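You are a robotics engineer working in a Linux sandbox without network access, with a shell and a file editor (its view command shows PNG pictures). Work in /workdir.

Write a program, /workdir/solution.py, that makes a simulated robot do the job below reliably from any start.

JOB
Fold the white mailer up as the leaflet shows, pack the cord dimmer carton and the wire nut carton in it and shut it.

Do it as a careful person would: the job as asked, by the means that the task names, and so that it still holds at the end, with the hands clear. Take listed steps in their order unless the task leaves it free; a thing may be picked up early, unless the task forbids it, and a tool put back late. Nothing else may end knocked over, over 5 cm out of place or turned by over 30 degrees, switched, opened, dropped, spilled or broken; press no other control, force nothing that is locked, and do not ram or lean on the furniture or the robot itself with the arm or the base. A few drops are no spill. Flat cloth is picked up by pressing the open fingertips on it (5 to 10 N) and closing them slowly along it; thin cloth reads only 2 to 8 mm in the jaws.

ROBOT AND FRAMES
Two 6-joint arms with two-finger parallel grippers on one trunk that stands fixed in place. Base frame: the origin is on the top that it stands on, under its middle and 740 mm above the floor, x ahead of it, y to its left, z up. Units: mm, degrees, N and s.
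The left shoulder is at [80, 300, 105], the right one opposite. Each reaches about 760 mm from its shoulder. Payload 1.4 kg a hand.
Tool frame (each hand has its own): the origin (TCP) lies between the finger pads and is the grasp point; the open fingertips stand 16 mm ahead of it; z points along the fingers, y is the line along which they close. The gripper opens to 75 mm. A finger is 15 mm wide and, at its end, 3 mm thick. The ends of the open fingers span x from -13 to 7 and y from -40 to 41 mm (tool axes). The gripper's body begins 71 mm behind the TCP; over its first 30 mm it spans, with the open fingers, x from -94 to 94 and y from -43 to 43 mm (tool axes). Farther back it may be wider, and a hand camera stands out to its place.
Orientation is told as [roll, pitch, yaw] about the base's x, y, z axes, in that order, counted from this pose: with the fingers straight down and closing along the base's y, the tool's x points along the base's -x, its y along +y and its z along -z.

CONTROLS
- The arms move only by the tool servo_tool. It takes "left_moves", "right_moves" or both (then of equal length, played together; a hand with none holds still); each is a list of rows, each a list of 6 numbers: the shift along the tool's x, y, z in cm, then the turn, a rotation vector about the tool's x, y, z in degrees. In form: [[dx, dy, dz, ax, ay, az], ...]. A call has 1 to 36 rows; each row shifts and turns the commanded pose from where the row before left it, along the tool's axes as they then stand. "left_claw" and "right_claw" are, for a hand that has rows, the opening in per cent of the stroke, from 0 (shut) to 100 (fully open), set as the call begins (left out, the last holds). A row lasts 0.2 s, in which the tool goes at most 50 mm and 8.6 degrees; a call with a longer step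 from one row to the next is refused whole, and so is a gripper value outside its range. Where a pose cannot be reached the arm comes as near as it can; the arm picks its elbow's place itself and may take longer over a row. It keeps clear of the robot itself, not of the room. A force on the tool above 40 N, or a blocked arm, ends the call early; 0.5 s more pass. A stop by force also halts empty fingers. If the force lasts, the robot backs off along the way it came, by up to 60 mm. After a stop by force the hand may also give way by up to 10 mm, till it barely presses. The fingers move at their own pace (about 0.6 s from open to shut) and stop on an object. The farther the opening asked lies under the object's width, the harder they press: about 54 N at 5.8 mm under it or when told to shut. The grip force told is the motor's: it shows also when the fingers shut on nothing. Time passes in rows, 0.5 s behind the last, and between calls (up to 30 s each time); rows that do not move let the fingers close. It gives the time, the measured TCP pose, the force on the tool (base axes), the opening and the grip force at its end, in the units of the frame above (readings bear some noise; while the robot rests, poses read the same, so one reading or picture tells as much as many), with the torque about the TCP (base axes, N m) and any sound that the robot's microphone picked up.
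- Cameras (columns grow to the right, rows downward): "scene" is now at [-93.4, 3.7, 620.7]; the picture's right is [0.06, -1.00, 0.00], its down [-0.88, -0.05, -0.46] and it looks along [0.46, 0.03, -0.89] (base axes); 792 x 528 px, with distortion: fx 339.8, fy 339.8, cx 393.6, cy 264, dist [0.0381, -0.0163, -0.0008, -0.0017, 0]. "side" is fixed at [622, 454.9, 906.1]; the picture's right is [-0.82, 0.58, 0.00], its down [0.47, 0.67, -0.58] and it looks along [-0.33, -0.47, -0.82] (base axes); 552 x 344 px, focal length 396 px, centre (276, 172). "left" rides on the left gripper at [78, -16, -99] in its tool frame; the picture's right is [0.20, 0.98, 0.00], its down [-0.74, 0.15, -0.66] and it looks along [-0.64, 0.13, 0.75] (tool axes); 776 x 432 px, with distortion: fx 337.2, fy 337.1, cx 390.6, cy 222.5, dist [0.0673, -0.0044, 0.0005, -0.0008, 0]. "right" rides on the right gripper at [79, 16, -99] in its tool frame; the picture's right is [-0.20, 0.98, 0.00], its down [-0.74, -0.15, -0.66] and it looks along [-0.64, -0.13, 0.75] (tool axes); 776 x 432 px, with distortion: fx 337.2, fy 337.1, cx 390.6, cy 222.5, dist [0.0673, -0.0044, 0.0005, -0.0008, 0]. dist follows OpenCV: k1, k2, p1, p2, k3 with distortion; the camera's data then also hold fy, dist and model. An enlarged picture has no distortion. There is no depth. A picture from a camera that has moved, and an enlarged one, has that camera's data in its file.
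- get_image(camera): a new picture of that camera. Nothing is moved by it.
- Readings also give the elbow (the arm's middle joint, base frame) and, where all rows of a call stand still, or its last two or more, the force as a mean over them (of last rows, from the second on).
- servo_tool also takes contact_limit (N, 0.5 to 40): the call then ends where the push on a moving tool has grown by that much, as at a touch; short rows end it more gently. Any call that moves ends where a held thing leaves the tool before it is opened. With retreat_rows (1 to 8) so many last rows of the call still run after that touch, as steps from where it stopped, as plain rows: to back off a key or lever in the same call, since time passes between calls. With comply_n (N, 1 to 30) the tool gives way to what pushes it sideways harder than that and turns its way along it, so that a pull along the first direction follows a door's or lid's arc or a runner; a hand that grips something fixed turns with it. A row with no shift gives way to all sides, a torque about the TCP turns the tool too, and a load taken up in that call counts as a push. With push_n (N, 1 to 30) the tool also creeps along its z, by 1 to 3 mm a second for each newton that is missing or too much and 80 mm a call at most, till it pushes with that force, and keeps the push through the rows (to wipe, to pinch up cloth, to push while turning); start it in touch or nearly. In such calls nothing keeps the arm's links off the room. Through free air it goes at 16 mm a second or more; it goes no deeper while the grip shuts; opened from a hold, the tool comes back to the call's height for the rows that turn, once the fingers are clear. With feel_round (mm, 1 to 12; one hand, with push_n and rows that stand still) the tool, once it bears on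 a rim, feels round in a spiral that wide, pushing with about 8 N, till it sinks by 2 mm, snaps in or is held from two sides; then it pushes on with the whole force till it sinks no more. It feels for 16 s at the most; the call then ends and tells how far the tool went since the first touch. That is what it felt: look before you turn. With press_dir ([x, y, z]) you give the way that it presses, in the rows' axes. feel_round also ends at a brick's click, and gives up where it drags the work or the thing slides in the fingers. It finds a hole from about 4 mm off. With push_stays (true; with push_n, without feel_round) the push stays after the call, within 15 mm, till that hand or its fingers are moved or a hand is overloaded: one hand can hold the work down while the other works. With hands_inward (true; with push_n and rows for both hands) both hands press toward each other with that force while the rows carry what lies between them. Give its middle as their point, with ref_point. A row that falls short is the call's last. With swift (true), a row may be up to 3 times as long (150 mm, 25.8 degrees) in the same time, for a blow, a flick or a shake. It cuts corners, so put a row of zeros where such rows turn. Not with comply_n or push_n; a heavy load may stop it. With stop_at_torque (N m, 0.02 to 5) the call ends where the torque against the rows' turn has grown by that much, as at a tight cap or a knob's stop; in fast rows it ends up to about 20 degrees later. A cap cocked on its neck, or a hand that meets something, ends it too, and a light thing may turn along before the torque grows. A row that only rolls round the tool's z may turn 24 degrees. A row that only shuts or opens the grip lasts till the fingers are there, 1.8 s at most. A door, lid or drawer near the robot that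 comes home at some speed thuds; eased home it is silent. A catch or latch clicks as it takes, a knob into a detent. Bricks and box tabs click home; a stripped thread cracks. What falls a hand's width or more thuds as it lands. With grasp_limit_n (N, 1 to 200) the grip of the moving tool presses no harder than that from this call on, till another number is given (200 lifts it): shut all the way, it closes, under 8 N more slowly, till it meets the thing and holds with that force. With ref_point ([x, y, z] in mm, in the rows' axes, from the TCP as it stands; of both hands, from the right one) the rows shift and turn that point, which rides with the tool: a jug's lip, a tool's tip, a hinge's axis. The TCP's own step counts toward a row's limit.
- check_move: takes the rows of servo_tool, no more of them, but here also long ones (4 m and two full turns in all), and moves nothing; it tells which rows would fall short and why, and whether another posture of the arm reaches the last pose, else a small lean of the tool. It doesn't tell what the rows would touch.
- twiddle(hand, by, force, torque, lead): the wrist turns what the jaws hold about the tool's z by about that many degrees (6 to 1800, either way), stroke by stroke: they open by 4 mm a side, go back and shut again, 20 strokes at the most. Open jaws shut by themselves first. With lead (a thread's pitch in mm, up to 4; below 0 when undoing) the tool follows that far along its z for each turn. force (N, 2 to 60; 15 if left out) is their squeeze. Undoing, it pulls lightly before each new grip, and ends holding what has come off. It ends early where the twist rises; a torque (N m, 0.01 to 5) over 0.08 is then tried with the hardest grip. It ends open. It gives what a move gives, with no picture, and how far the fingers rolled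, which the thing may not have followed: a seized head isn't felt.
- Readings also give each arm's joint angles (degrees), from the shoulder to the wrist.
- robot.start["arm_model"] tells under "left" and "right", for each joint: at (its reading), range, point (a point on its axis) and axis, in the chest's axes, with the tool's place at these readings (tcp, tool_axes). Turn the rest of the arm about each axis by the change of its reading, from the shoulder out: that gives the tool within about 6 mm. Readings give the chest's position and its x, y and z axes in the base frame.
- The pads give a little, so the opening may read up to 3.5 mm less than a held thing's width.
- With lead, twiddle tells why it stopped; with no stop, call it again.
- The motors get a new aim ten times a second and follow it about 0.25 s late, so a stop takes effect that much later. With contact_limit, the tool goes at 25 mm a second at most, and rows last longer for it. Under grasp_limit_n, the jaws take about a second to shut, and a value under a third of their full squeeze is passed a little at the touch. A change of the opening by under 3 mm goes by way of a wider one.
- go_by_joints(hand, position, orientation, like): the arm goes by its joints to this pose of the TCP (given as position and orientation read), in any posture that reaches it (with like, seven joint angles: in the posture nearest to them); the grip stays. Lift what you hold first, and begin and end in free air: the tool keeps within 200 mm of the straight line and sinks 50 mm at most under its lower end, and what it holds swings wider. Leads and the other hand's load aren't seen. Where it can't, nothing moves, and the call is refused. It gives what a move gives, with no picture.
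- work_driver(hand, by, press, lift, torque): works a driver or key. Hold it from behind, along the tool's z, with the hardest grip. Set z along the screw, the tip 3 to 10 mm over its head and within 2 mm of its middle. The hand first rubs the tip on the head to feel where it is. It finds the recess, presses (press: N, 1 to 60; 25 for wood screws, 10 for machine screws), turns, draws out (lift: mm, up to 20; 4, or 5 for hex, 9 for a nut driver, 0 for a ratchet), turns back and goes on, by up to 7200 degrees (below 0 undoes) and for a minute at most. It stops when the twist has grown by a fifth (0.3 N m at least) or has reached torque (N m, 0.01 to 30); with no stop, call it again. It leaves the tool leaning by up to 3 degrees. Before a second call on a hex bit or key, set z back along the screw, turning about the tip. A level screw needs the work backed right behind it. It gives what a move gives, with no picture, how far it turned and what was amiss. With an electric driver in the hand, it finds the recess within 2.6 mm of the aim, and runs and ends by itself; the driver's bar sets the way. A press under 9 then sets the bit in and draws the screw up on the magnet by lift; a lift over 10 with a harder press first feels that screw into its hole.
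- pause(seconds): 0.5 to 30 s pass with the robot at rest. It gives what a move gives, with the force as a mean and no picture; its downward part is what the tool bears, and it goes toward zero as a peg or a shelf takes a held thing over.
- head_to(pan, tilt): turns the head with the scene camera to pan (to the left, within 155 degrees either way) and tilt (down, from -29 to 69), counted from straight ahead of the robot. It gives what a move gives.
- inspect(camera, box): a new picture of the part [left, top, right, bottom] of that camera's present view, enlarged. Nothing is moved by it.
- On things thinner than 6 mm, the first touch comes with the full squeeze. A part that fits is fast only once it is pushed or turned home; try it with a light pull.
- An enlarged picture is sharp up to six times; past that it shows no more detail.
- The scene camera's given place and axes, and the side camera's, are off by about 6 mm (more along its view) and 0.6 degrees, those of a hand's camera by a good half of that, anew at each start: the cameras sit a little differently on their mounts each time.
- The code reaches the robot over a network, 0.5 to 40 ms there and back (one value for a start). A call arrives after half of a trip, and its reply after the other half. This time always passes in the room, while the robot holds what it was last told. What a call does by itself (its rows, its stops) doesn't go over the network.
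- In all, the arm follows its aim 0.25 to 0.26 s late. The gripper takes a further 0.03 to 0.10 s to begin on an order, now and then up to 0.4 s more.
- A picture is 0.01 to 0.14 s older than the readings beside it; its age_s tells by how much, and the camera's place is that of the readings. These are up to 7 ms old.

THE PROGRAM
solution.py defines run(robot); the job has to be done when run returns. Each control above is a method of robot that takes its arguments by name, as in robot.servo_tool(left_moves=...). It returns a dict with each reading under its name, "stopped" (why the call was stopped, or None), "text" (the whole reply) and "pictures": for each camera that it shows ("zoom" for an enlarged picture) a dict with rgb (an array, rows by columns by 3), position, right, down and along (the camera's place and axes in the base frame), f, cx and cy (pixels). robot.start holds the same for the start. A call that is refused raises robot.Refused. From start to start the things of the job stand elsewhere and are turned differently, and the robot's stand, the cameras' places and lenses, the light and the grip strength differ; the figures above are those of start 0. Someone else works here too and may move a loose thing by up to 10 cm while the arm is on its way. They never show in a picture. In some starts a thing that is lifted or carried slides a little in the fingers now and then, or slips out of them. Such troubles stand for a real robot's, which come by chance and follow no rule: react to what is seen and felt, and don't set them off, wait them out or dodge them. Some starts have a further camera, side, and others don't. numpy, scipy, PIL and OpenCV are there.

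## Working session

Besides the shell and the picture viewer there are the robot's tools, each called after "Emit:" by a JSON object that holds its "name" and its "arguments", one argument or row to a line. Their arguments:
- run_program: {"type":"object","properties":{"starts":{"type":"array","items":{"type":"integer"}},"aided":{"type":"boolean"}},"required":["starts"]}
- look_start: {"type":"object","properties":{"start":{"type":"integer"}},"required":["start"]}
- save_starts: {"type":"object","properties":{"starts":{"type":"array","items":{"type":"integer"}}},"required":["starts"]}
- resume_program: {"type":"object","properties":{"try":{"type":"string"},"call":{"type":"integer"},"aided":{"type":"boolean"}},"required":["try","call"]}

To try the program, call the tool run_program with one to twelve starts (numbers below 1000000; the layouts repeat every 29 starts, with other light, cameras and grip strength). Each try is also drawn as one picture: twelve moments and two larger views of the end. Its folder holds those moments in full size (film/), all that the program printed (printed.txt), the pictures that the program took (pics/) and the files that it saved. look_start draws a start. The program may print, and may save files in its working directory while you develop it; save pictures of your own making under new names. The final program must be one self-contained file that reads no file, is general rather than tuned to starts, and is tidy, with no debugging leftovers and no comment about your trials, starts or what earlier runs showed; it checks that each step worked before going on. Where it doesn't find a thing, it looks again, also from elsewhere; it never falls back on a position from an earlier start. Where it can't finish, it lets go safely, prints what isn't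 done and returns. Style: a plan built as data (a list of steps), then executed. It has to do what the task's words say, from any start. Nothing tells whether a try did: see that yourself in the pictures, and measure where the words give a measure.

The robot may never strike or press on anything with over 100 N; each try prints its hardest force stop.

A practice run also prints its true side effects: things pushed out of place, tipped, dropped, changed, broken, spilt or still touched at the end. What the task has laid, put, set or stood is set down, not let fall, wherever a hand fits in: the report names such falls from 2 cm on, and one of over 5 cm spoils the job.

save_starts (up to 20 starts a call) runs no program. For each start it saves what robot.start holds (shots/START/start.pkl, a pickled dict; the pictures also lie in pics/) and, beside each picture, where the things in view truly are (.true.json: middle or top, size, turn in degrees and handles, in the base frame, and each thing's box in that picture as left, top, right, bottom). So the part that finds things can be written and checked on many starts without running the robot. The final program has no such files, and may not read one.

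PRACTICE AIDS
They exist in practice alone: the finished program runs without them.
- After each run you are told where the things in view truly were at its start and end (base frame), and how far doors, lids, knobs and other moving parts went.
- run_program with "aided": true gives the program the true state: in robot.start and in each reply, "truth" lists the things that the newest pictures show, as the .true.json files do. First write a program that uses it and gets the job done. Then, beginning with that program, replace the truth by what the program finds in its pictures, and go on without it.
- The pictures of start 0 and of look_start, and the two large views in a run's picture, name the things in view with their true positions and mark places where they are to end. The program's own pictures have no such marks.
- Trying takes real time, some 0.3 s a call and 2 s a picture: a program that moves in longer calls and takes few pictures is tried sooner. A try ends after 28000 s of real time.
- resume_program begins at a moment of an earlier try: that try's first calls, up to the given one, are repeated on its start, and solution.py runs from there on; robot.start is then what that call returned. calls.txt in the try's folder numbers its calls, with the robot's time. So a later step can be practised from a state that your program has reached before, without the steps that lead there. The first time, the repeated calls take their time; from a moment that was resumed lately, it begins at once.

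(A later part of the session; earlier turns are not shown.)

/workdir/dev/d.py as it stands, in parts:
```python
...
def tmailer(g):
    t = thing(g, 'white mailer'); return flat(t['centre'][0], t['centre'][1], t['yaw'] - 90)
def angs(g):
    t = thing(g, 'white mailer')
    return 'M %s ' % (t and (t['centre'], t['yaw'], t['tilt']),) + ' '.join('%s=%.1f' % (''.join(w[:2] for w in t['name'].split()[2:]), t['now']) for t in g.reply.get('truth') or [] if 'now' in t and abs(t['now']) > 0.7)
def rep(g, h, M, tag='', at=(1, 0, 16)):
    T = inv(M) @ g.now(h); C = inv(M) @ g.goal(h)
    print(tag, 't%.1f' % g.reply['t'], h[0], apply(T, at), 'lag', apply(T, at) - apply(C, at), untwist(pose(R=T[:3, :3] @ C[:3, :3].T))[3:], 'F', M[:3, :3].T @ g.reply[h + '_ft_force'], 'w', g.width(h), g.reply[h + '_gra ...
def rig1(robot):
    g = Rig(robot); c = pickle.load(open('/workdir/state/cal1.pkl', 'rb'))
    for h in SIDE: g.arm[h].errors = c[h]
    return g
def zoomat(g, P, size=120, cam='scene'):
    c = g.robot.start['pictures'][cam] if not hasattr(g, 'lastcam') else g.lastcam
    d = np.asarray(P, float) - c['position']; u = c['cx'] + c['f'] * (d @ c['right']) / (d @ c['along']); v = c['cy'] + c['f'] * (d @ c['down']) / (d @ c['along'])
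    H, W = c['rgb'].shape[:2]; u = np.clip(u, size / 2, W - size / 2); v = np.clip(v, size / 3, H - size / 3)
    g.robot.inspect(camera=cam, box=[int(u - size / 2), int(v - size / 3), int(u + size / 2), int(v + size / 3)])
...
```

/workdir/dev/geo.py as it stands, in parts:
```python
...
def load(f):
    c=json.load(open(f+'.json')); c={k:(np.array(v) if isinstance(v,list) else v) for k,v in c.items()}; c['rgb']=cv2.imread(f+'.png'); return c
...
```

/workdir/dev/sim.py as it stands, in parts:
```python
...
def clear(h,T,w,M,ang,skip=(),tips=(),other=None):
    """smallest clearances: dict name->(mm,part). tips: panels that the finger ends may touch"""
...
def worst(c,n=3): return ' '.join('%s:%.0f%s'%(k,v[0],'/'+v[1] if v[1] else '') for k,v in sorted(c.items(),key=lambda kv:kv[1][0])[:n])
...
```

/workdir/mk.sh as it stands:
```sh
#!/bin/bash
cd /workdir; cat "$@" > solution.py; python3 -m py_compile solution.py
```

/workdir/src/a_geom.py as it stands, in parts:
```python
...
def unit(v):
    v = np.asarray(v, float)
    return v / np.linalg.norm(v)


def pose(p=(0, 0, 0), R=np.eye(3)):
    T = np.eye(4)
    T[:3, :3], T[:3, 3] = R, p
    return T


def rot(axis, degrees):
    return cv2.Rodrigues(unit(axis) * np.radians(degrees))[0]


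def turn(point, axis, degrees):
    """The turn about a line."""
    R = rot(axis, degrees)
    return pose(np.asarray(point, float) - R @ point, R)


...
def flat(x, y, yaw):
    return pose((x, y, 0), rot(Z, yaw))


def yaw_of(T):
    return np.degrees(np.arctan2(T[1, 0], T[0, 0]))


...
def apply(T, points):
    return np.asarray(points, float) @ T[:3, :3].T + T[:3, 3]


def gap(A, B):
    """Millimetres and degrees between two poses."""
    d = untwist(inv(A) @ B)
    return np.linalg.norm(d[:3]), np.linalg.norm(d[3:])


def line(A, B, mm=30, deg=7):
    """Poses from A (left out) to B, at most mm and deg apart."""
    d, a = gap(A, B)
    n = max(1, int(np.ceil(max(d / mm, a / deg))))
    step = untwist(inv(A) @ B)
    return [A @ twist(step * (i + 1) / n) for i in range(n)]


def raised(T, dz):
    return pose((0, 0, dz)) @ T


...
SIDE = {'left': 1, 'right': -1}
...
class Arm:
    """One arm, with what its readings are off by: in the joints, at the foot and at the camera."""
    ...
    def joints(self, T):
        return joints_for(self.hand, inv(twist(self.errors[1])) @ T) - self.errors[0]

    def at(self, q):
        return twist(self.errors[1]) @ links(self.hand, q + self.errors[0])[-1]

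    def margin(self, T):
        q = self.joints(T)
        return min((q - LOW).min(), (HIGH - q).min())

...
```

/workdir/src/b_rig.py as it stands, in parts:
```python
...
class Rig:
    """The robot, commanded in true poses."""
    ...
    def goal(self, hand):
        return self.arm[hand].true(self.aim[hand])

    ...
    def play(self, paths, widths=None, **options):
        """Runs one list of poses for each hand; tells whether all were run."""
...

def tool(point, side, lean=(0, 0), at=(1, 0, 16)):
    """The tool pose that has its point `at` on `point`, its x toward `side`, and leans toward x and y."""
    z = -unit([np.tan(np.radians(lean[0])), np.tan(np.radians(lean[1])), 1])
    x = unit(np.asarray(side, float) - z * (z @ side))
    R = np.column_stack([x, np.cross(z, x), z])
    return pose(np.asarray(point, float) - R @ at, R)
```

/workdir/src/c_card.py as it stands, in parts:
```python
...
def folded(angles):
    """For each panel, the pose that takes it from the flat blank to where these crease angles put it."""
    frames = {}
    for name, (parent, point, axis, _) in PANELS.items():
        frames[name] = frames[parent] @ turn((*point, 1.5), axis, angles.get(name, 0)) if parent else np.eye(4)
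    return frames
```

View /workdir/pics/t.png

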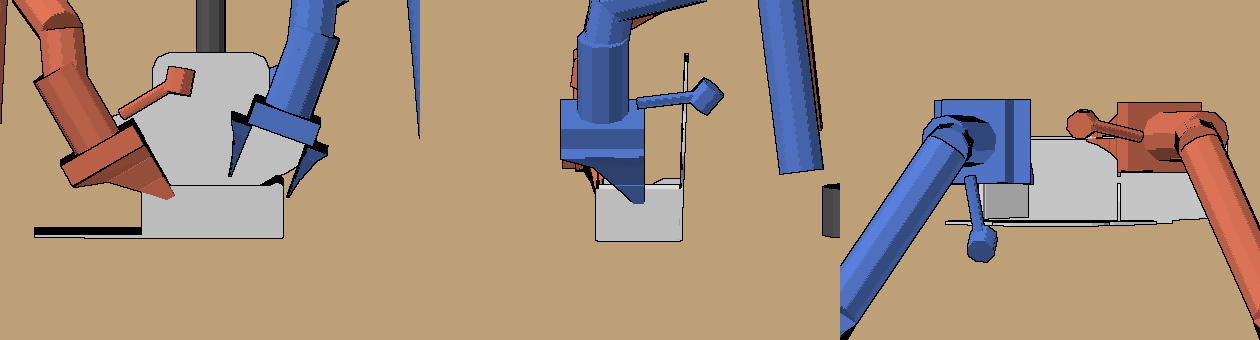

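```bash
cd /workdir
ls runs/023_start1 runs/023_start1/pics | head -30; tail -30 runs/023_start1/solution.py 2>/dev/null; head -c 1500 runs/023_start1/calls.txt
```

```text
runs/023_start1:
calls.txt
film
film.png
pics
printed.txt
solution.py

runs/023_start1/pics:
041_left.json
041_left.png
    return r
Rig.play = _p
def ang(g, n): return thing(g, 'white mailer ' + n)['now']
def run(robot):
    g = rig1(robot); M = flat(301.3, 8.7, 5.3); h = 'left'
    P = lambda a, w, d, x=48: M @ tool([x, 40, 3 - d], Y, (-a, 0), (1, -w / 2, 16))
    g.go(h, P(5, 75, -60), P(5, 75, -4), P(5, 75, 5), width=75, grasp_limit_n=200); rep(g, h, M, 'down')
    for w in (60, 45, 30, 15, 0):
        g.go(h, P(5, w, 5, 48 + (75 - w) / 30), width=w); rep(g, h, M, 'w')
    robot.get_image(camera=h)
    W = lambda a, r=25: M @ turn([51.5, 0, 1.5], -Y, a - 90) @ tool([51.5, 40, 1.5 + r], Y, at=(1, 0, 16))
    def free(tag):
        nonlocal M
        g.go(h, W(90, 12), width=75); g.go(h, M @ tool([84, 40, 75], Y)); rep(g, h, M, 'free ' + tag)
        M = flat(*thing(g, 'white mailer')['centre'][:2], 5.3)
    def take():
        g.go(h, P(5, 75, -60), P(5, 75, -4), P(5, 75, 2), width=75)
        for w in (50, 25): g.go(h, P(5, w, 2, 48), width=w)
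        g.go(h, W(90, 14)); g.grip(h, 0); rep(g, h, M, 'pinch')
    def letgo(tag):
        nonlocal M
        g.go(h, P(0, 75, -6), width=75); g.go(h, P(0, 75, -75)); rep(g, h, M, 'FREE ' + tag)
        M = flat(*thing(g, 'white mailer')['centre'][:2], 5.3)
    letgo('90')
    for b, wait in ((90, 20), (120, 0), (120, 20), (145, 0)):
        take()
        g.play({h: [W(k, 14) for k in np.linspace(90, b, 10)]}); rep(g, h, M, 'fold %d' % b); print(g.reply[h + '_moment'])
        if wait: g.reply = robot.pause(seconds=wait)
        g.play({h: [W(k, 14) for k in np.linspace(b, 90, 10)]}); rep(g, h, M, 'back'); print(g.reply[h + '_moment'])
        letgo('%d wait %d' % (b, wait))
1 4.2 s servo_tool
2 4.9 s servo_tool
3 5.7 s servo_tool
4 11.3 s servo_tool
5 12.4 s servo_tool
6 14.0 s servo_tool
7 15.1 s servo_tool
8 16.8 s servo_tool
9 16.8 s get_image
10 17.5 s servo_tool
11 18.2 s servo_tool
12 19.8 s servo_tool
13 20.5 s servo_tool
14 21.2 s servo_tool
15 26.7 s servo_tool
16 28.0 s servo_tool
17 29.7 s servo_tool
18 30.8 s servo_tool
19 31.9 s servo_tool
20 33.2 s servo_tool
21 35.2 s servo_tool
22 35.3 s get_image
23 36.2 s servo_tool
24 37.3 s servo_tool
25 40.0 s servo_tool
26 41.3 s servo_tool
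27 42.0 s servo_tool
28 43.1 s servo_tool
29 43.9 s servo_tool
30 44.6 s servo_tool
31 44.6 s get_image
32 45.5 s servo_tool
33 46.6 s servo_tool
34 48.0 s servo_tool
35 48.7 s servo_tool
36 49.4 s servo_tool
37 50.1 s servo_tool
38 51.8 s servo_tool
39 54.4 s servo_tool
40 74.8 s pause
41 77.4 s servo_tool
42 78.8 s servo_tool
43 79.9 s servo_tool
44 81.2 s servo_tool
45 82.5 s servo_tool
46 83.7 s servo_tool
47 84.4 s servo_tool
48 85.7 s servo_tool
49 88.2 s servo_tool
50 90.8 s servo_tool
51 91.8 s servo_tool
52 92.9 s servo_tool
53 94.2 s servo_tool
54 95.4 s servo_tool
55 96.7 s servo_tool
56 97.4 s servo_tool
57 98.7 s servo_tool
58 101.2 s servo_tool
59 121.7 s pause
60 124.2 s servo_tool
61 125.2 s servo_tool
62 126.3 s servo_tool
63 127.6 s servo_tool
64 128.8 s servo_tool
65 130.1 s servo_tool
66 130.8 s servo_tool
67 132.1 s servo_tool
68 134.6 s servo_tool
69 137.1 s servo_tool
70 138.1 s servo_tool
71 139.2 s servo_tool
```

```bash
cd /workdir && cat >> dev/sim.py <<'E'
def frame(point, back, side, at=(1,0,16)):
    z=-unit(back); x=unit(np.asarray(side,float)-z*(z@side)); R=np.column_stack([x,np.cross(z,x),z]); return pose(np.asarray(point,float)-R@at,R)
def scan(h,seq,M,**k):
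    """seq: (T,w,ang[,M[,other]])"""
    out={}
    for i,s in enumerate(seq):
        kk=dict(k)
        if len(s)>4: kk['other']=s[4]
        c=clear(h,s[0],s[1],s[3] if len(s)>3 and s[3] is not None else M,s[2],**kk)
        for n,v in c.items():
            if n not in out or v[0]<out[n][0]: out[n]=(v[0],v[1]+'@%d'%i)
    return out
def marg(h,Ts): return min(Arm(h).margin(T) for T in Ts)
def S(a): return np.sin(np.radians(a))
def C(a): return np.cos(np.radians(a))
E
cat > /tmp/t2.py <<'E'
exec(open('/workdir/dev/sim.py').read())
# back wall side pinch; pose defined on flat blank
for xc,yc,yaw in ((310,0,0),(310,-60,0),(310,-120,0),(280,-120,0),(310,-60,15),(310,-60,-15),(310,-120,-15)):
  M=flat(xc,yc,yaw)
  for sgn in (1,-1):
    row=[]
    for beta in (40,50,60,70):
        G=frame([-51.5-40,75,1.5],[-C(beta),S(beta),0],sgn*np.array([S(beta),C(beta),0]))
        m=[Arm('left').margin(M@folded({'back':a})['back']@G) for a in (40,50,60,90,120,140,152)]
        row.append(' '.join('%4d'%v for v in m))
    print(xc,yc,yaw,sgn,' | '.join(row))
E
python3 /tmp/t2.py
```

```text
310 0 0 1    2    9   16   40   28    4  -11 |   -4    2    9   33   31   12   -3 |  -10   -3    3   26   23   18    7 |  -14   -8   -1   19   15   11    8
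310 0 0 -1  -10   -2    0    2    9   11   -1 |  -11   -5    1    4    9   14    6 |  -10   -4    0    3    7   12   15 |  -17    0    2   -1    0    4    9
310 -60 0 1   13   19   25   47   36   11   -7 |    5   10   17   38   32   23    8 |   -1    3    9   29   26   16   12 |   -4    0    4   20   20   12    7
310 -60 0 -1   -5   -9  -12  -13   -6    1    3 |   -3   -5   -9  -14  -11   -4    3 |   -8   -4   -8  -18  -21  -17  -11 |  -20   -6  -11  -27  -41  -50  -56
310 -120 0 1   26   31   36   56   40   17   -2 |   17   22   27   46   34   22   16 |   11   14   19   36   30   18   12 |    7    9   13   27   27   18   13
310 -120 0 -1  -10  -15  -18  -23  -20  -12   -4 |   -5  -11  -16  -26  -28  -25  -18 |   -3  -10  -16  -30  -42  -48  -51 |  -10  -10  -18  -38  -60  -45  -30
280 -120 0 1   26   30   34   52   41   26    9 |   16   20   25   41   36   22   15 |    9   12   16   31   32   19   12 |    4    6   10   22   30   20   15
280 -120 0 -1  -14  -19  -23  -28  -25  -17   -8 |   -8  -15  -20  -30  -34  -32  -26 |   -5  -12  -19  -34  -47  -56  -61 |  -18  -12  -20  -41  -59  -40  -25
310 -60 15 1   28   30   32   42   43   27   19 |   17   19   22   31   40   24   15 |    8    9   12   21   31   23   16 |    1    2    3   11   20   24   20
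310 -60 15 -1  -29  -33  -36  -40  -37  -31  -22 |  -19  -25  -31  -41  -47  -49  -49 |  -13  -20  -27  -44  -60  -50  -39 |  -37  -28  -26  -49  -50  -30  -15
310 -60 -15 1    6   15   25   50   11  -19 -102 |    2   11   20   41   18  -10  -30 |    0    8   17   30   24   -1  -19 |    1    8   15   20   15    9   -8
310 -60 -15 -1    3   11   12   13   17   -6  -20 |    6   12   15   15   18    1  -12 |   10   15   17   16   19    8   -4 |   16   18   17   15   16   15    4
310 -120 -15 1   17   25   34   54   13 -102 -102 |   12   19   28   45   26   -7 -102 |    9   16   23   35   23   10  -12 |    9   14   20   26   16   10    7
310 -120 -15 -1    7    4    2    1    6   -5  -23 |    9    6    4    1    4    6  -10 |   10    6    3   -1    0    4    3 |    8    4    0   -9  -14  -11   -6
```

```bash
cd /workdir && cat > /tmp/t3.py <<'E'
exec(open('/workdir/dev/sim.py').read())
M=flat(310,-60,15)
def swing(phi,f): 
    Mx=M@turn([-51.5,0,1.5],-Y,phi); return Mx,{'front':f,'back':phi}
for beta,ya in ((0,40),(20,45),(30,50)):
  GA=frame([51.5+25,ya,1.5],[C(beta),S(beta),0],Y)
  for lean,side in (((-25,-25),-Y),((-25,-25),Y),((-30,-15),-Y),((-30,-15),-X),((-20,-30),-X)):
    B=M@tool([-85,-65,3],side,lean)
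    seq=[];seqb=[]
    for phi in (0,30,60,80,90):
        Mx,ang=swing(phi,90-.35*phi); A=Mx@folded(ang)['front']@GA
        seq.append((A,3,ang,Mx,(B,0))); seqb.append((B,0,ang,Mx))
    print(beta,lean,side,'A',worst(scan('left',seq,M,skip=('front',)),3),' B',worst(scan('right',seqb,M,tips=('back',)),3))
E
python3 /tmp/t3.py
```

```text
0 (-25, -25) [-0. -1. -0.] A hand:-19/@3 joints:-1/@4 floor:24/f-0@0  B front:-1/body@4 right front ear:8/body@4 right back ear:12/f+0@3
0 (-25, -25) [0. 1. 0.] A hand:-18/@3 joints:-1/@4 floor:24/f-0@0  B right back ear:3/f-0@3 front:4/cam@4 right inner:7/body@4
0 (-30, -15) [-0. -1. -0.] A hand:-45/@4 joints:-1/@4 floor:24/f-0@0  B front:5/body@4 right back ear:13/f+0@3 right front ear:15/body@4
0 (-30, -15) [-1. -0. -0.] A hand:-10/@1 joints:-1/@4 floor:24/f-0@0  B front:-1/f+2@4 right front ear:-1/body@3 right outer:-1/body@4
0 (-20, -30) [-1. -0. -0.] A joints:-1/@4 hand:12/@1 floor:24/f-0@0  B right front ear:-1/wrist@3 front:-1/body@3 right outer:-1/f-2@3
20 (-25, -25) [-0. -1. -0.] A hand:6/@2 left front ear:15/f+1@1 floor:21/f-0@0  B front:-1/body@4 right front ear:8/body@4 right back ear:12/f+0@3
20 (-25, -25) [0. 1. 0.] A hand:-8/@3 left front ear:15/f+1@1 floor:21/f-0@0  B right back ear:3/f-0@3 front:4/cam@4 right inner:7/body@4
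20 (-30, -15) [-0. -1. -0.] A hand:-13/@4 left front ear:15/f+1@1 floor:21/f-0@0  B front:5/body@4 right back ear:13/f+0@3 right front ear:15/body@4
20 (-30, -15) [-1. -0. -0.] A left front ear:15/f+1@1 floor:21/f-0@0 hand:27/@1  B front:-1/f+2@4 right front ear:-1/body@3 right outer:-1/body@4
20 (-20, -30) [-1. -0. -0.] A left front ear:15/f+1@1 floor:21/f-0@0 joints:29/@4  B right front ear:-1/wrist@3 front:-1/body@3 right outer:-1/f-2@3
30 (-25, -25) [-0. -1. -0.] A left front ear:5/f+1@3 mast:12/@4 floor:20/f-0@0  B front:-1/body@4 right front ear:8/body@4 right back ear:12/f+0@3
30 (-25, -25) [0. 1. 0.] A left front ear:5/f+1@3 mast:12/@4 hand:12/@3  B right back ear:3/f-0@3 front:4/cam@4 right inner:7/body@4
30 (-30, -15) [-0. -1. -0.] A left front ear:5/f+1@3 hand:9/@4 mast:12/@4  B front:5/body@4 right back ear:13/f+0@3 right front ear:15/body@4
30 (-30, -15) [-1. -0. -0.] A left front ear:5/f+1@3 mast:12/@4 floor:20/f-0@0  B front:-1/f+2@4 right front ear:-1/body@3 right outer:-1/body@4
30 (-20, -30) [-1. -0. -0.] A left front ear:5/f+1@3 mast:12/@4 floor:20/f-0@0  B right front ear:-1/wrist@3 front:-1/body@3 right outer:-1/f-2@3
```

```bash
cd /workdir && cat > /tmp/t3.py <<'E'
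exec(open('/workdir/dev/sim.py').read())
for M in (flat(310,-20,15),flat(310,-40,10),flat(320,0,10)):
 print(M[:2,3],yaw_of(M))
 def swing(phi,f): 
    Mx=M@turn([-51.5,0,1.5],-Y,phi); return Mx,{'front':f,'back':phi}
 G=frame([-51.5-40,75,1.5],[-C(45),S(45),0],[S(45),C(45),0]); print(' back pinch',[int(Arm('left').margin(M@folded({'back':a})['back']@G)) for a in (40,50,60,90,120,140,152)])
 for ha,hb in (('left','right'),('right','left')):
  s=SIDE[ha]
  for beta,ya in ((10,40),(20,40)):
   for sx in (1,-1):
    GA=frame([51.5+25,s*ya,1.5],[C(beta),s*S(beta),0],sx*s*Y)
    B=M@tool([-170,-s*90,3],-X,(0,0))
    seq=[];seqb=[]
    for phi in (0,30,60,90):
        Mx,ang=swing(phi,90-.35*phi); A=Mx@folded(ang)['front']@GA
        seq.append((A,3,ang,Mx,(B,50))); seqb.append((B,50,ang,Mx))
    print(' ',ha,beta,sx,'A',worst(scan(ha,seq,M,skip=('front',)),3),' B',worst(scan(hb,seqb,M,tips=('lid',hb+' wing')),3),'front fold',marg(ha,[M@folded({'front':a})['front']@GA for a in (90,120,152)]).round())
E
python3 /tmp/t3.py
```

```text
[310. -20.] 14.999999999999998
 back pinch [14, 17, 20, 31, 39, 25, 18]
  left 10 1 A hand:-8/@3 floor:22/f-0@0 joints:26/@3  B front:-1/wrist@3 right front ear:-0/wrist@3 right outer:20/f-2@3 front fold 29.0
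  left 10 -1 A joints:-53/@3 left front ear:-0/f-1@3 hand:1/@2  B front:-1/wrist@3 right front ear:-0/wrist@3 right outer:20/f-2@3 front fold -31.0
  left 20 1 A hand:11/@3 mast:17/@3 left front ear:19/f-2@2  B front:-1/wrist@3 right front ear:-0/wrist@3 right outer:20/f-2@3 front fold 35.0
  left 20 -1 A joints:-51/@3 left front ear:-0/f+1@0 hand:21/@2  B front:-1/wrist@3 right front ear:-0/wrist@3 right outer:20/f-2@3 front fold -25.0
  right 10 1 A hand:-8/@3 floor:22/f+0@0 joints:27/@0  B front:-1/wrist@3 left front ear:-0/wrist@3 mast:0/@0 front fold 20.0
  right 10 -1 A right front ear:-0/f+1@1 hand:1/@2 joints:4/@3  B front:-1/wrist@3 left front ear:-0/wrist@3 mast:0/@0 front fold 10.0
  right 20 1 A hand:11/@3 right front ear:19/f+2@2 joints:21/@3  B front:-1/wrist@3 left front ear:-0/wrist@3 mast:0/@0 front fold 14.0
  right 20 -1 A right front ear:-0/f+1@1 joints:12/@3 hand:20/@2  B front:-1/wrist@3 left front ear:-0/wrist@3 mast:0/@0 front fold 10.0
[310. -40.] 10.0
 back pinch [13, 16, 21, 35, 38, 25, 18]
  left 10 1 A hand:-8/@3 floor:22/f-0@0 left front ear:28/f+2@3  B front:-1/wrist@3 right front ear:-0/wrist@3 floor:20/f+2@3 front fold 29.0
  left 10 -1 A joints:-59/@3 left front ear:-0/f-1@0 hand:1/@2  B front:-1/wrist@3 right front ear:-0/wrist@3 floor:20/f+2@3 front fold -27.0
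  left 20 1 A hand:11/@3 mast:18/@3 left front ear:19/f+2@0  B front:-1/wrist@3 right front ear:-0/wrist@3 floor:20/f+2@3 front fold 38.0
  left 20 -1 A joints:-39/@3 left front ear:-0/f+1@0 hand:21/@2  B front:-1/wrist@3 right front ear:-0/wrist@3 floor:20/f+2@3 front fold -20.0
  right 10 1 A hand:-8/@3 floor:22/f+0@0 right front ear:28/f+2@2  B front:-1/wrist@3 left front ear:-0/wrist@3 mast:0/@0 front fold 18.0
  right 10 -1 A joints:-3/@3 right front ear:0/f+1@0 hand:1/@2  B front:-1/wrist@3 left front ear:-0/wrist@3 mast:0/@0 front fold 6.0
  right 20 1 A hand:11/@3 right front ear:19/f+2@0 floor:21/f+0@0  B front:-1/wrist@3 left front ear:-0/wrist@3 mast:0/@0 front fold 12.0
  right 20 -1 A right front ear:-0/f+1@0 joints:8/@3 hand:20/@2  B front:-1/wrist@3 left front ear:-0/wrist@3 mast:0/@0 front fold 6.0
[320.   0.] 10.0
 back pinch [5, 10, 15, 33, 36, 26, 10]
  left 10 1 A hand:-8/@3 floor:22/f-0@0 left front ear:28/f+2@3  B front:-1/wrist@3 right front ear:-0/wrist@3 floor:20/body@3 front fold 31.0
  left 10 -1 A joints:-53/@3 left front ear:0/f+1@0 hand:1/@2  B front:-1/wrist@3 right front ear:-0/wrist@3 floor:20/body@3 front fold -20.0
  left 20 1 A hand:11/@3 left front ear:19/f+2@0 floor:21/f-0@0  B front:-1/wrist@3 right front ear:-0/wrist@3 floor:20/body@3 front fold 31.0
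  left 20 -1 A joints:-34/@3 left front ear:-0/f-1@1 hand:21/@2  B front:-1/wrist@3 right front ear:-0/wrist@3 floor:20/body@3 front fold -14.0
  right 10 1 A hand:-8/@3 floor:22/f+0@0 joints:25/@0  B front:-1/wrist@3 left front ear:-0/wrist@3 mast:14/@0 front fold 25.0
  right 10 -1 A joints:-5/@3 right front ear:-0/f+1@1 hand:1/@2  B front:-1/wrist@3 left front ear:-0/wrist@3 mast:14/@0 front fold 5.0
  right 20 1 A hand:11/@3 right front ear:19/f-2@3 floor:21/f+0@0  B front:-1/wrist@3 left front ear:-0/wrist@3 mast:14/@0 front fold 21.0
  right 20 -1 A right front ear:-0/f+1@0 joints:5/@3 hand:20/@2  B front:-1/wrist@3 left front ear:-0/wrist@3 mast:14/@0 front fold 9.0
```

```bash
cd /workdir && cat >> dev/sim.py <<'E'
def search(f,lo,hi,n=150,seed=0,x0=None):
    """f(x)->dict of clearances; maximise a soft minimum"""
    rng=np.random.default_rng(seed); lo,hi=np.array(lo,float),np.array(hi,float)
    def sc(x):
        c=f(x); v=np.array([a[0] for a in c.values()]); return -4*np.log(np.exp(-np.clip(v,-100,40)/4).sum()),c
    best=(-1e9,None,None)
    for k in range(n):
        if k==0 and x0 is not None: x=np.array(x0,float)
        elif k<n/3 and (x0 is None or k%2): x=rng.uniform(lo,hi)
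        else: x=np.clip(best[1]+rng.normal(size=len(lo))*(hi-lo)*rng.choice([.04,.1,.2])*(rng.random(len(lo))<.6),lo,hi)
        s,c=sc(x)
        if s>best[0]: best=(s,x,c)
    print(best[1],worst(best[2],5)); return best[1]
def D(a): return np.array([C(a),S(a),0])
def merge(**k): return {p+'.'+n:v for p,c in k.items() for n,v in c.items()}
E
cat > /tmp/t3.py <<'E'
exec(open('/workdir/dev/sim.py').read())
M=flat(310,-35,12)
def swing(phi,f): 
    Mx=M@turn([-51.5,0,1.5],-Y,phi); return Mx,{'front':f,'back':phi}
GA=frame([51.5+25,40,1.5],[C(15),S(15),0],Y)
def f(x):
    B=M@tool([x[0],x[1],3],D(x[2]),x[3:5]); seq=[]
    for phi in (30,60,90):
        Mx,ang=swing(phi,90-.35*phi); seq.append((B,20,ang,Mx,(Mx@folded(ang)['front']@GA,3)))
    return scan('right',seq,M,skip=('lid','right wing','back','flap','right back ear'))
for lo,hi in ((60,150),(150,230),(230,300)):
    search(f,[-180,-115,lo,-20,-20],[-160,-90,hi,10,0],100)
E
time python3 /tmp/t3.py
```

```text
[-179.9 -115.   135.   -13.4    0. ] joints:22/@0 right front ear:26/body@2 hand:28/@2 table:31/f-1@0 front:45/body@2
[-180.  -114.4  150.    -6.4  -17.7] joints:22/@0 right front ear:25/body@2 table:25/f-1@0 right outer:30/body@2 right top:30/body@2
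[-180.  -115.   300.   -20.    -0.7] hand:20/@2 joints:20/@0 table:23/f+1@0 mast:69/@0 front:74/body@2
real	0m6.067s
user	0m6.193s
sys	0m0.056s
```

```bash
cd /workdir && cat > /tmp/t2.py <<'E'
exec(open('/workdir/dev/sim.py').read())
A=Arm('left')
for beta in (30,40,50):
 res=[]
 G=frame([51.5+35,70,1.5],[C(beta),S(beta),0],[-S(beta),C(beta),0])
 for xc in range(200,300,20):
  for yc in range(-120,41,40):
   for yaw in range(-20,41,10):
    M=flat(xc,yc,yaw)
    m=[A.margin(M@folded({'front':a})['front']@G) for a in (30,37,60,90,120,152)]
    m+=[A.margin(M@tool([44,40,3-d],Y,(-a,0),(1,-37,16))) for a,d in ((-2.5,-60),(-2.5,14),(55,10))]
    res.append((min(m),xc,yc,yaw,np.round(m)))
 res.sort(key=lambda r:-r[0]); print(beta,*res[:5],sep='\n')
 M=flat(260,-40,20)
 print(worst(scan('left',[(M@folded({'front':a})['front']@G,w,{'front':a}) for a,w in ((30,30),(37,30),(90,3),(152,3))],M,skip=('front','left front ear')),4))
 M=flat(310,-35,12); print('swing',[int(A.margin(M@turn([-51.5,0,1.5],-Y,p)@folded({'front':90-.35*p})['front']@G)) for p in (0,30,60,90,100)])
E
python3 /tmp/t2.py
```

```text
30
(np.float64(20.614323925352124), 260, 40, 40, array([26., 31., 43., 35., 33., 22., 21., 37., 21.]))
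(np.float64(19.770982768713935), 220, 0, 30, array([26., 30., 45., 37., 35., 22., 20., 36., 21.]))
(np.float64(19.391919724887018), 280, 40, 40, array([23., 31., 48., 38., 33., 22., 19., 35., 24.]))
(np.float64(19.334942069042796), 200, 40, 30, array([19., 26., 40., 30., 28., 23., 22., 39., 24.]))
(np.float64(18.676133701748086), 240, 40, 40, array([27., 31., 39., 32., 33., 23., 22., 38., 19.]))
mast:-8/@3 left back ear:7/body@3 joints:8/@0 left outer:8/body@3
swing [53, 55, 48, 31, 23]
40
(np.float64(19.770982768713935), 220, 0, 30, array([21., 25., 35., 27., 24., 20., 20., 36., 21.]))
(np.float64(19.52269333189227), 260, 40, 40, array([21., 26., 33., 25., 22., 20., 21., 37., 21.]))
(np.float64(19.391919724887018), 280, 40, 40, array([21., 26., 37., 28., 23., 21., 19., 35., 24.]))
(np.float64(18.676133701748086), 240, 40, 40, array([21., 26., 29., 23., 23., 19., 22., 38., 19.]))
(np.float64(18.550082289880308), 240, 0, 30, array([21., 26., 39., 29., 24., 22., 19., 34., 25.]))
left inner:2/cam@3 left outer:3/body@3 table:4/cam@3 left back ear:5/body@3
swing [54, 46, 37, 31, 27]
50
(np.float64(15.825025970760763), 280, 0, 40, array([19., 24., 25., 21., 19., 19., 17., 33., 16.]))
(np.float64(15.755478022072424), 240, -40, 30, array([19., 24., 29., 23., 20., 19., 16., 31., 17.]))
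(np.float64(13.95175230492005), 260, -40, 30, array([19., 24., 33., 26., 21., 18., 14., 29., 20.]))
(np.float64(13.9173629832719), 220, -40, 30, array([20., 25., 25., 21., 20., 21., 17., 33., 14.]))
(np.float64(13.596613996912595), 200, 0, 30, array([17., 22., 20., 15., 14., 17., 21., 37., 18.]))
table:-9/cam@3 left outer:-1/body@3 left inner:-1/cam@3 left top:5/body@3
swing [45, 37, 28, 20, 18]
```

```bash
cd /workdir && cat > /tmp/t2.py <<'E'
exec(open('/workdir/dev/sim.py').read())
A=Arm('left')
GF=lambda b:frame([51.5+35,68,1.5],[C(b),S(b),0],[-S(b),C(b),0])
GB=lambda b:frame([-51.5-38,72,1.5],[-C(b),S(b),0],[S(b),C(b),0])
res=[]
for xc in range(240,321,20):
  for yc in range(-80,41,20):
   for yaw in range(10,51,5):
    M=flat(xc,yc,yaw); G=GF(30)
    m=[A.margin(M@folded({'front':a})['front']@G) for a in (33,90,140)]
    m+=[A.margin(M@tool([44,40,3-d],Y,(-a,0),(1,-37,16))) for a,d in ((-2.5,-60),(55,10))]
    m+=[A.margin(M@turn([-51.5,0,1.5],-Y,p)@folded({'front':90-.35*p})['front']@G) for p in (60,95)]
    m+=[A.margin(M@folded({'back':a})['back']@GB(45)) for a in (45,90,140)]
    m+=[Arm('right').margin(M@tool([-175,-113,3],D(150),(-5,-8)))]
    P=np.vstack([apply(M@folded({'back':25})[n],np.c_[np.array(PANELS[n][3]),np.zeros(len(PANELS[n][3]))]) for n in ('flap','left wing')])
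    res.append((min(m).round(),xc,yc,yaw,np.round(m),np.hypot(P[:,0],P[:,1]).min().round()))
res.sort(key=lambda r:-r[0]); print(*res[:12],sep='\n')
M=flat(*res[0][1:4])
for b in (25,30,35): print(b,worst(scan('left',[(M@folded({'front':a})['front']@GF(b),w,{'front':a}) for a,w in ((30,30),(37,30),(90,3),(142,3))],M,skip=('front','left front ear')),4))
for b in (40,45,50,55,60): print(b,worst(scan('left',[(M@folded({'back':a})['back']@GB(b),w,{'front':83,'back':a}) for a,w in ((45,30),(90,3),(142,3))],M,skip=('back','left back ear')),5))
E
python3 /tmp/t2.py
```

```text
(np.float64(15.0), 260, -20, 25, array([18., 47., 34., 15., 32., 45., 18., 32., 26., 30., 25.]), np.float64(50.0))
(np.float64(15.0), 280, 0, 30, array([19., 46., 34., 15., 31., 43., 15., 32., 26., 29., 32.]), np.float64(66.0))
(np.float64(15.0), 280, 20, 30, array([15., 43., 29., 17., 33., 43., 15., 28., 23., 28., 34.]), np.float64(53.0))
(np.float64(14.0), 260, 0, 25, array([14., 44., 29., 16., 33., 44., 17., 28., 24., 28., 27.]), np.float64(37.0))
(np.float64(14.0), 280, -20, 30, array([24., 48., 37., 14., 27., 43., 15., 33., 29., 29., 31.]), np.float64(61.0))
(np.float64(14.0), 320, 20, 35, array([17., 48., 34., 14., 33., 46., 21., 31., 27., 29., 41.]), np.float64(102.0))
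(np.float64(13.0), 240, -40, 20, array([17., 49., 34., 13., 33., 46., 21., 31., 28., 29., 20.]), np.float64(37.0))
(np.float64(13.0), 240, -20, 20, array([13., 46., 30., 15., 33., 46., 20., 27., 25., 28., 21.]), np.float64(32.0))
(np.float64(13.0), 260, -40, 25, array([22., 50., 37., 13., 28., 45., 18., 34., 30., 31., 24.]), np.float64(44.0))
(np.float64(13.0), 280, -20, 25, array([14., 50., 34., 13., 33., 47., 22., 29., 28., 29., 28.]), np.float64(65.0))
(np.float64(13.0), 300, 0, 30, array([15., 49., 34., 13., 33., 46., 22., 30., 27., 29., 36.]), np.float64(82.0))
(np.float64(13.0), 300, 20, 35, array([20., 45., 34., 16., 31., 42., 13., 32., 25., 27., 41.]), np.float64(84.0))
25 joints:7/@0 table:12/f+1@0 floor:16/f-0@3 left outer:22/f-0@3
30 table:11/f+1@0 joints:14/@0 floor:15/f-0@3 left outer:22/f-0@3
35 table:10/f+1@0 floor:15/f-0@3 left outer:21/f-0@3 left inner:22/cam@3
40 mast:-26/@0 lid:-2/body@2 left wing:-2/body@1 flap:-1/body@2 left front ear:-1/body@2
45 mast:-19/@0 lid:-2/body@1 left wing:-2/body@1 left front ear:-1/body@2 front:-1/f+2@2
50 mast:-24/@0 lid:-2/body@1 left wing:-2/body@1 front:-1/f+2@2 left front ear:-1/body@2
55 mast:-28/@0 left wing:-2/body@1 left front ear:-1/f+2@2 table:-1/cam@0 front:-1/f+2@2
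60 mast:-32/@0 table:-11/cam@0 left wing:-2/body@1 left front ear:-1/f+2@2 lid:-0/f+0@1
```

```bash
cd /workdir && cat >> dev/sim.py <<'E'
TIP=np.array([(x,y,16) for x in (-4,7) for y in (-2,2)],float)
def axes(az,tilt,spin):
    """tool leaning `tilt` toward azimuth az; x would point to azimuth spin if it stood upright"""
    return rot(D(az+90),tilt)@np.column_stack([D(spin),D(spin-90),-Z])
def poke(point,normal,R):
    P=TIP@R.T; mid=P.mean(0); return pose(np.asarray(point,float)-mid+normal*((mid-P)@normal).max(),R)
E
cat > /tmp/t2.py <<'E'
exec(open('/workdir/dev/sim.py').read())
for M,h in ((flat(290,0,30),'left'),(flat(290,0,30),'right'),(flat(300,0,0),'left')):
  s=SIDE[h]; o='left' if h=='right' else 'right'; print(yaw_of(M),h)
  for a in (45,55,90,142):
    ang={'front':83,'back':a}; F=folded(ang)['back']
    def f(x):
        T=M@poke(apply(F,[-51.5-45,s*60,-6]),-F[:3,2],axes(s*x[0],x[1],s*x[2]))
        c=clear(h,T,0,M,ang,tips=('back',h+' back ear')); return c
    print(a,end=' '); search(f,[60,0,-30],[200,70,270],200)
E
time python3 /tmp/t2.py
```

```text
29.999999999999996 left
45 [ 60.   48.8 114. ] lid:6/f-0 back:7/f+1 left back ear:7/f+1 left wing:9/f-0 joints:28
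55 [178.   41.1  59.9] lid:-1/f+2 flap:8/body joints:13 left wing:14/cam back:16/f+1
90 [158.7  51.1  85.7] left wing:15/f+0 lid:16/f+0 back:27/f+1 mast:28 left back ear:28/f+1
142 [131.   50.5 102.1] left wing:18/f+0 lid:18/f+0 floor:30/f-0 left back ear:32/f+1 back:32/f+1
29.999999999999996 right
45 [ 60.   39.3 186.1] lid:6/f+0 back:7/f-1 right back ear:7/f-1 right wing:8/f-0 joints:14
55 [184.4  65.1  90.5] joints:6 lid:9/body right wing:14/f-0 back:19/f-1 table:21/body
90 [197.9  63.4  99.8] right wing:16/f-0 lid:17/f-0 joints:23 back:24/f-1 table:31/body
142 [126.5  50.1 100.2] right wing:18/f-0 lid:18/f-0 floor:30/f+0 right back ear:31/f-1 back:31/f-1
0.0 left
45 [ 60.   49.7 111.7] lid:6/f-0 back:7/f+1 left back ear:7/f+1 left wing:9/f-0 joints:38
55 [154.8  70.   78.6] mast:10 left wing:10/body lid:13/f+0 joints:14 table:19/body
90 [162.5  64.   83.7] left wing:16/f+0 lid:17/f+0 joints:25 mast:30 back:32/f+1
142 [116.5  44.3  97.1] left wing:18/f+0 lid:18/f+0 left back ear:29/f+1 back:29/f+1 joints:30
real	0m13.299s
user	0m13.361s
sys	0m0.072s
```

```bash
cd /workdir && python3 - <<'E'
import re
s=open('src/b_rig.py').read()
i=s.index('def tool(')
s=s[:i].rstrip()+'''

    def go_both(self, targets, widths=None, mm=30, deg=7):
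        """Moves the hands straight to their poses, at the same time."""
        return self.play({h: line(self.goal(h), T, mm, deg) for h, T in targets.items()}, widths)

    def travel(self, targets, widths=None):
        """Moves the hands through free air, joint by joint."""
        paths = {}
        for hand, T in targets.items():
            arm = self.arm[hand]
            a, b = arm.joints(self.goal(hand)), arm.joints(T)
            for n in range(1, 200):
                paths[hand] = [arm.at(a + (b - a) * k / n) for k in range(n + 1)]
                if all(np.less(gap(A, B), (42, 8)).all() for A, B in zip(paths[hand], paths[hand][1:])):
                    break
            del paths[hand][0]
        return self.play(paths, widths)

    def wait(self, seconds):
        self.reply = self.robot.pause(seconds=seconds)


'''+s[i:]+'''

def toward(azimuth):
    return np.array([np.cos(np.radians(azimuth)), np.sin(np.radians(azimuth)), 0])


def leaning(azimuth, tilt, spin):
    """The axes of a tool that stands with its x toward `spin` and is then leant toward `azimuth`."""
    return rot(toward(azimuth + 90), tilt) @ np.column_stack([toward(spin), toward(spin - 90), -Z])


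def placed(point, R, at=(1, 0, 16)):
    return pose(np.asarray(point, float) - R @ at, R)


def pointing(point, back, side):
    """The tool with its tip on `point`, its wrist toward `back` and its x toward `side`."""
    z = -unit(back)
    x = unit(np.asarray(side, float) - z * (z @ side))
    return placed(point, np.column_stack([x, np.cross(z, x), z]))


def poking(point, normal, R):
    """The shut tool with its tip against a face at `point`."""
    tip = np.array([(x, y, 16) for x in (-4, 7) for y in (-2, 2)]) @ R.T
    middle = tip.mean(0)
    return pose(point - middle + normal * ((middle - tip) @ normal).max(), R)


def backed(T, mm):
    return T @ pose((0, 0, -mm))
'''
open('src/b_rig.py','w').write(s)
s=open('dev/d.py').read()
s=s.replace('''    for h in SIDE: g.arm[h].errors = c[h]
''','''    for h in SIDE: g.arm[h].errors = c[h]
    restore(g)
''')
s+='''
import glob, os, time
def key(r): return (round(r['t'], 1),) + tuple(np.round(r['left_position'], 0)) + tuple(np.round(r['right_position'], 0))
def restore(g):
    if g.reply['t'] == 0: return
    for f in sorted(glob.glob('/workdir/runs/*/aims.pkl'), reverse=True):
        try: d = pickle.load(open(f, 'rb'))
        except Exception: continue
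        for k, v in d.items():
            if abs(k[0] - g.reply['t']) < 3 and np.allclose(k[1:], key(g.reply)[1:], atol=1.1):
                best = min(d, key=lambda k: abs(k[0] - g.reply['t']) + np.abs(np.subtract(k[1:], key(g.reply)[1:])).sum())
                g.aim = d[best]; print('restored', f, best[0]); return
    print('NOT restored')
_aims = {}
_play2 = Rig.play
def _p2(self, *a, **k):
    r = _play2(self, *a, **k); _aims[key(self.reply)] = dict(self.aim); pickle.dump(_aims, open('aims.pkl', 'wb')); return r
Rig.play = _p2
_wait = Rig.wait
def _w(self, s):
    _wait(self, s); _aims[key(self.reply)] = dict(self.aim); pickle.dump(_aims, open('aims.pkl', 'wb'))
Rig.wait = _w
def snap(g, P=(280, 0, 60), size=330):
    zoomat(g, P, size)
    try: g.robot.get_image(camera='side')
    except Exception: pass
def tlook(g):
    g.reply = dict(g.reply, truth=g.robot.get_image(camera='scene')['truth']); print('LOOK t%.1f' % g.reply['t'], angs(g)); return tmailer(g)
'''
open('dev/d.py','w').write(s)
E
cat > dev/g1.py <<'E'

HOME = {h: tool([340, 340 * s, 110], -X) for h, s in SIDE.items()}
def drag(g, M, goal, depth=5):
    P = {h: tool([0, 118 * s, 3], -X, (0, 0)) for h, s in SIDE.items()}
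    g.travel({h: raised(M @ P[h], 60) for h in SIDE}, {h: 30 for h in SIDE})
    g.go_both({h: raised(M @ P[h], -depth) for h in SIDE})
    for h in SIDE: rep(g, h, M, 'down')
    path = line(M, goal, 12, 3)
    g.play({h: [raised(K @ P[h], -depth) for K in path] for h in SIDE})
    for h in SIDE: rep(g, h, goal, 'dragged')
    g.go_both({h: raised(goal @ P[h], 60) for h in SIDE})
def run(robot):
    g = rig1(robot); M = flat(296, 7.4, 5.3); goal = flat(280, 0, 30)
    drag(g, M, flat(250, 0, 15), 3); M = tlook(g)
    drag(g, M, goal, 6); M = tlook(g)
    drag(g, M, goal, 2); M = tlook(g)
E
./mk.sh src/a_geom.py src/b_rig.py src/c_card.py dev/d.py dev/g1.py
```

```text
(no output)
```

Emit:
{"name": "run_program", "arguments": {
  "starts": [1],
  "aided": true
}}

```text
start 1: the program ran to its end; ended at 16 s after 15 calls; force stops 0; side effects: none; picture: runs/026_start1/film.png
truly, at the start (base frame, mm): white mailer middle [296.0, 7.0, 2.0], turned 95.0 degrees; cord dimmer carton middle [250.0, 429.0, 9.0], turned 46.0 degrees; white mailer inside top [292.0, 7.0, 3.0], turned 95.0 degrees; wire nut carton middle [250.0, -322.0, 9.0], turned -56.0 degrees; white mailer left inner wall middle [314.0, -181.0, 2.0], turned to -0.0 degrees (shut 90.0, open 0.0); white mailer left wall top middle [311.0, -147.0, 2.0], turned to -0.0 degrees (shut 90.0, open 0.0); yellow t-shirt middle [50.0, 578.0, 35.0], its own corners (two of the hem, then the upper outer ends) [[77.0, 536.0, 1.0], [40.0, 576.0, 1.0], [77.0, 691.0, 1.0], [86.0, 608.0, 1.0]], the middle of its top edge [71.0, 610.0, 58.0], 16% lying open; white mailer left front ear middle [388.0, -92.0, 2.0], turned to -0.0 degrees (shut 90.0, open 0.0); white mailer left outer wall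 middle [308.0, -112.0, 2.0], turned to -0.0 degrees (shut 90.0, open 0.0); white mailer left back ear middle [225.0, -108.0, 2.0], turned to 0.0 degrees (shut 90.0, open 0.0); white mailer right inner wall middle [278.0, 195.0, 2.0], turned to -0.0 degrees (shut 90.0, open 0.0); white mailer front wall middle [378.0, 15.0, 2.0], turned to 0.0 degrees (shut 90.0, open 0.0); white mailer left lid wing middle [142.0, -108.0, 2.0], turned to 0.0 degrees (shut 90.0, open 0.0); white mailer right wall top middle [281.0, 161.0, 2.0], turned to -0.0 degrees (shut 90.0, open 0.0); white mailer back wall middle [213.0, -1.0, 2.0], turned to -0.0 degrees (shut 90.0, open 0.0); white mailer right outer wall middle [285.0, 127.0, 2.0], turned to -0.0 degrees (shut 90.0, open 0.0)
truly, at the end (base frame, mm): white mailer middle [272.0, -3.0, 2.0], turned 112.0 degrees; cord dimmer carton middle [250.0, 429.0, 9.0], turned 46.0 degrees; white mailer inside top [268.0, -4.0, 3.0], turned 112.0 degrees; wire nut carton middle [250.0, -322.0, 9.0], turned -56.0 degrees; white mailer right outer wall middle [227.0, 108.0, 2.0], turned to -0.0 degrees (shut 90.0, open 0.0); white mailer left outer wall middle [317.0, -114.0, 2.0], turned to 0.0 degrees (shut 90.0, open 0.0); white mailer right wall top middle [214.0, 141.0, 2.0], turned to 1.1 degrees (shut 90.0, open 0.0); white mailer left wall top middle [330.0, -146.0, 2.0], turned to 0.4 degrees (shut 90.0, open 0.0); white mailer left front ear middle [388.0, -72.0, 2.0], turned to 0.0 degrees (shut 90.0, open 0.0); white mailer right inner wall middle [201.0, 172.0, 2.0], turned to -0.0 degrees (shut 90.0, open 0.0); white mailer right back ear middle [156.0, 66.0, 2.0], turned to 0.1 degrees (shut 90.0, open 0.0); white mailer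 left inner wall middle [343.0, -178.0, 2.0], turned to -0.0 degrees (shut 90.0, open 0.0); white mailer right front ear middle [307.0, 127.0, 2.0], turned to 0.2 degrees (shut 90.0, open 0.0); white mailer left back ear middle [237.0, -133.0, 2.0], turned to 0.0 degrees (shut 90.0, open 0.0); white mailer front wall middle [349.0, 28.0, 2.0], turned to 0.1 degrees (shut 90.0, open 0.0); white mailer back wall middle [195.0, -34.0, 2.0], turned to 0.0 degrees (shut 90.0, open 0.0)
truly, parts that move: white mailer left inner wall turns from 90 (shut) to 0 (open) degrees: -0 at the start, -0 to -0 on the way, -0 at the end; white mailer left wall top turns from 90 (shut) to 0 (open) degrees: -0 at the start, -0 to 0.4 on the way, 0.4 at the end; white mailer left front ear turns from 90 (shut) to 0 (open) degrees: -0 at the start, -0 to -0 on the way, 0 at the end; white mailer left outer wall turns from 90 (shut) to 0 (open) degrees: -0 at the start, -0 to -0 on the way, 0 at the end; white mailer left back ear turns from 90 (shut) to 0 (open) degrees: 0 at the start, 0 to 0 on the way, 0 at the end; white mailer right inner wall turns from 90 (shut) to 0 (open) degrees: -0 at the start, -0 to -0 on the way, -0 at the end; white mailer front wall turns from 90 (shut) to 0 (open) degrees: 0 at the start, 0 to 0.1 on the way, 0.1 at the end; white mailer left lid wing turns from 90 (shut) to 0 (open) degrees: 0 at the start, 0 to 0 on the way, 0 at the end
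down t3.7 l [ -1.2 117.7   1.7] lag [-1.2 -0.3  1.7] [-0.3 -0.1 -0.1] F [ 1.1 -1.4  6.2] w 29.5 0.0  M ([296.0, 7.0, 2.0], 95.0, 0) 
down t3.7 r [  -1.3 -118.2    1.5] lag [-1.3 -0.2  1.5] [0.3 0.2 0.1] F [-0.3  0.4  2.1] w 29.5 0.0  M ([296.0, 7.0, 2.0], 95.0, 0) 
dragged t5.1 l [ 13.  113.2   1.5] lag [13.  -4.8  1.5] [-0.9 -3.4 -0.7] F [ 5.7 -0.6 12.7] w 29.5 0.1  M ([273.0, 4.0, 2.0], 101.0, 0) 
dragged t5.1 r [   8.7 -118.1    1.7] lag [ 8.7 -0.1  1.7] [-0.  -2.  -0.3] F [4.  0.2 6.9] w 29.5 0.2  M ([273.0, 4.0, 2.0], 101.0, 0) 
LOOK t6.2 M ([272.0, 4.0, 2.0], 101.0, 0) 
down t8.1 l [ -1.8 117.3   0.8] lag [-1.8 -0.7  3.8] [-0.   0.1  0.1] F [ 3.2 -0.1 17.6] w 29.5 0.0  M ([272.0, 4.0, 2.0], 101.0, 0) riwato=0.8
down t8.1 r [  -0.5 -119.2    1.4] lag [-0.5 -1.2  4.4] [-0.1 -0.2 -0. ] F [1.7 0.8 9.2] w 29.5 0.1  M ([272.0, 4.0, 2.0], 101.0, 0) riwato=0.8
dragged t10.0 l [ 14.3 117.6   0.6] lag [14.3 -0.4  3.6] [-0.3 -3.9 -1.5] F [ 8.2  0.6 21.8] w 29.5 0.5  M ([277.0, 0.0, 2.0], 109.0, 0) riwato=1.3
dragged t10.0 r [ -17.3 -118.1    1.8] lag [-17.3  -0.1   4.8] [ 0.1  3.5 -0.9] F [-3.9  0.2  3.8] w 29.5 0.0  M ([277.0, 0.0, 2.0], 109.0, 0) riwato=1.3
LOOK t11.2 M ([276.0, -1.0, 2.0], 109.0, 0) riwato=1.2
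down t13.2 l [  0.3 116.4   2.7] lag [ 0.3 -1.6  1.7] [-0.   0.  -0.1] F [-0.2  1.6 -0.3] w 29.5 0.0  M ([276.0, -1.0, 2.0], 109.0, 0) riwato=1.2
down t13.2 r [   0.8 -118.1    1.9] lag [ 0.8 -0.1  0.9] [ 0.2 -0.2 -0. ] F [-0.4  0.4  1.2] w 29.5 0.1  M ([276.0, -1.0, 2.0], 109.0, 0) riwato=1.2
dragged t14.5 l [  1.  117.4   2.2] lag [ 1.  -0.6  1.2] [-0.2 -0.2 -0.2] F [ 0.3 -1.9  1.2] w 29.5 0.1  M ([272.0, -3.0, 2.0], 112.0, 0) riwato=1.1
dragged t14.5 r [  -0.2 -118.     2.2] lag [-0.2 -0.   1.2] [ 0.3  0.  -0.3] F [-2.2  0.1 -1.3] w 29.5 0.2  M ([272.0, -3.0, 2.0], 112.0, 0) riwato=1.1
LOOK t15.7 M ([272.0, -3.0, 2.0], 112.0, 0) riwato=1.1
```

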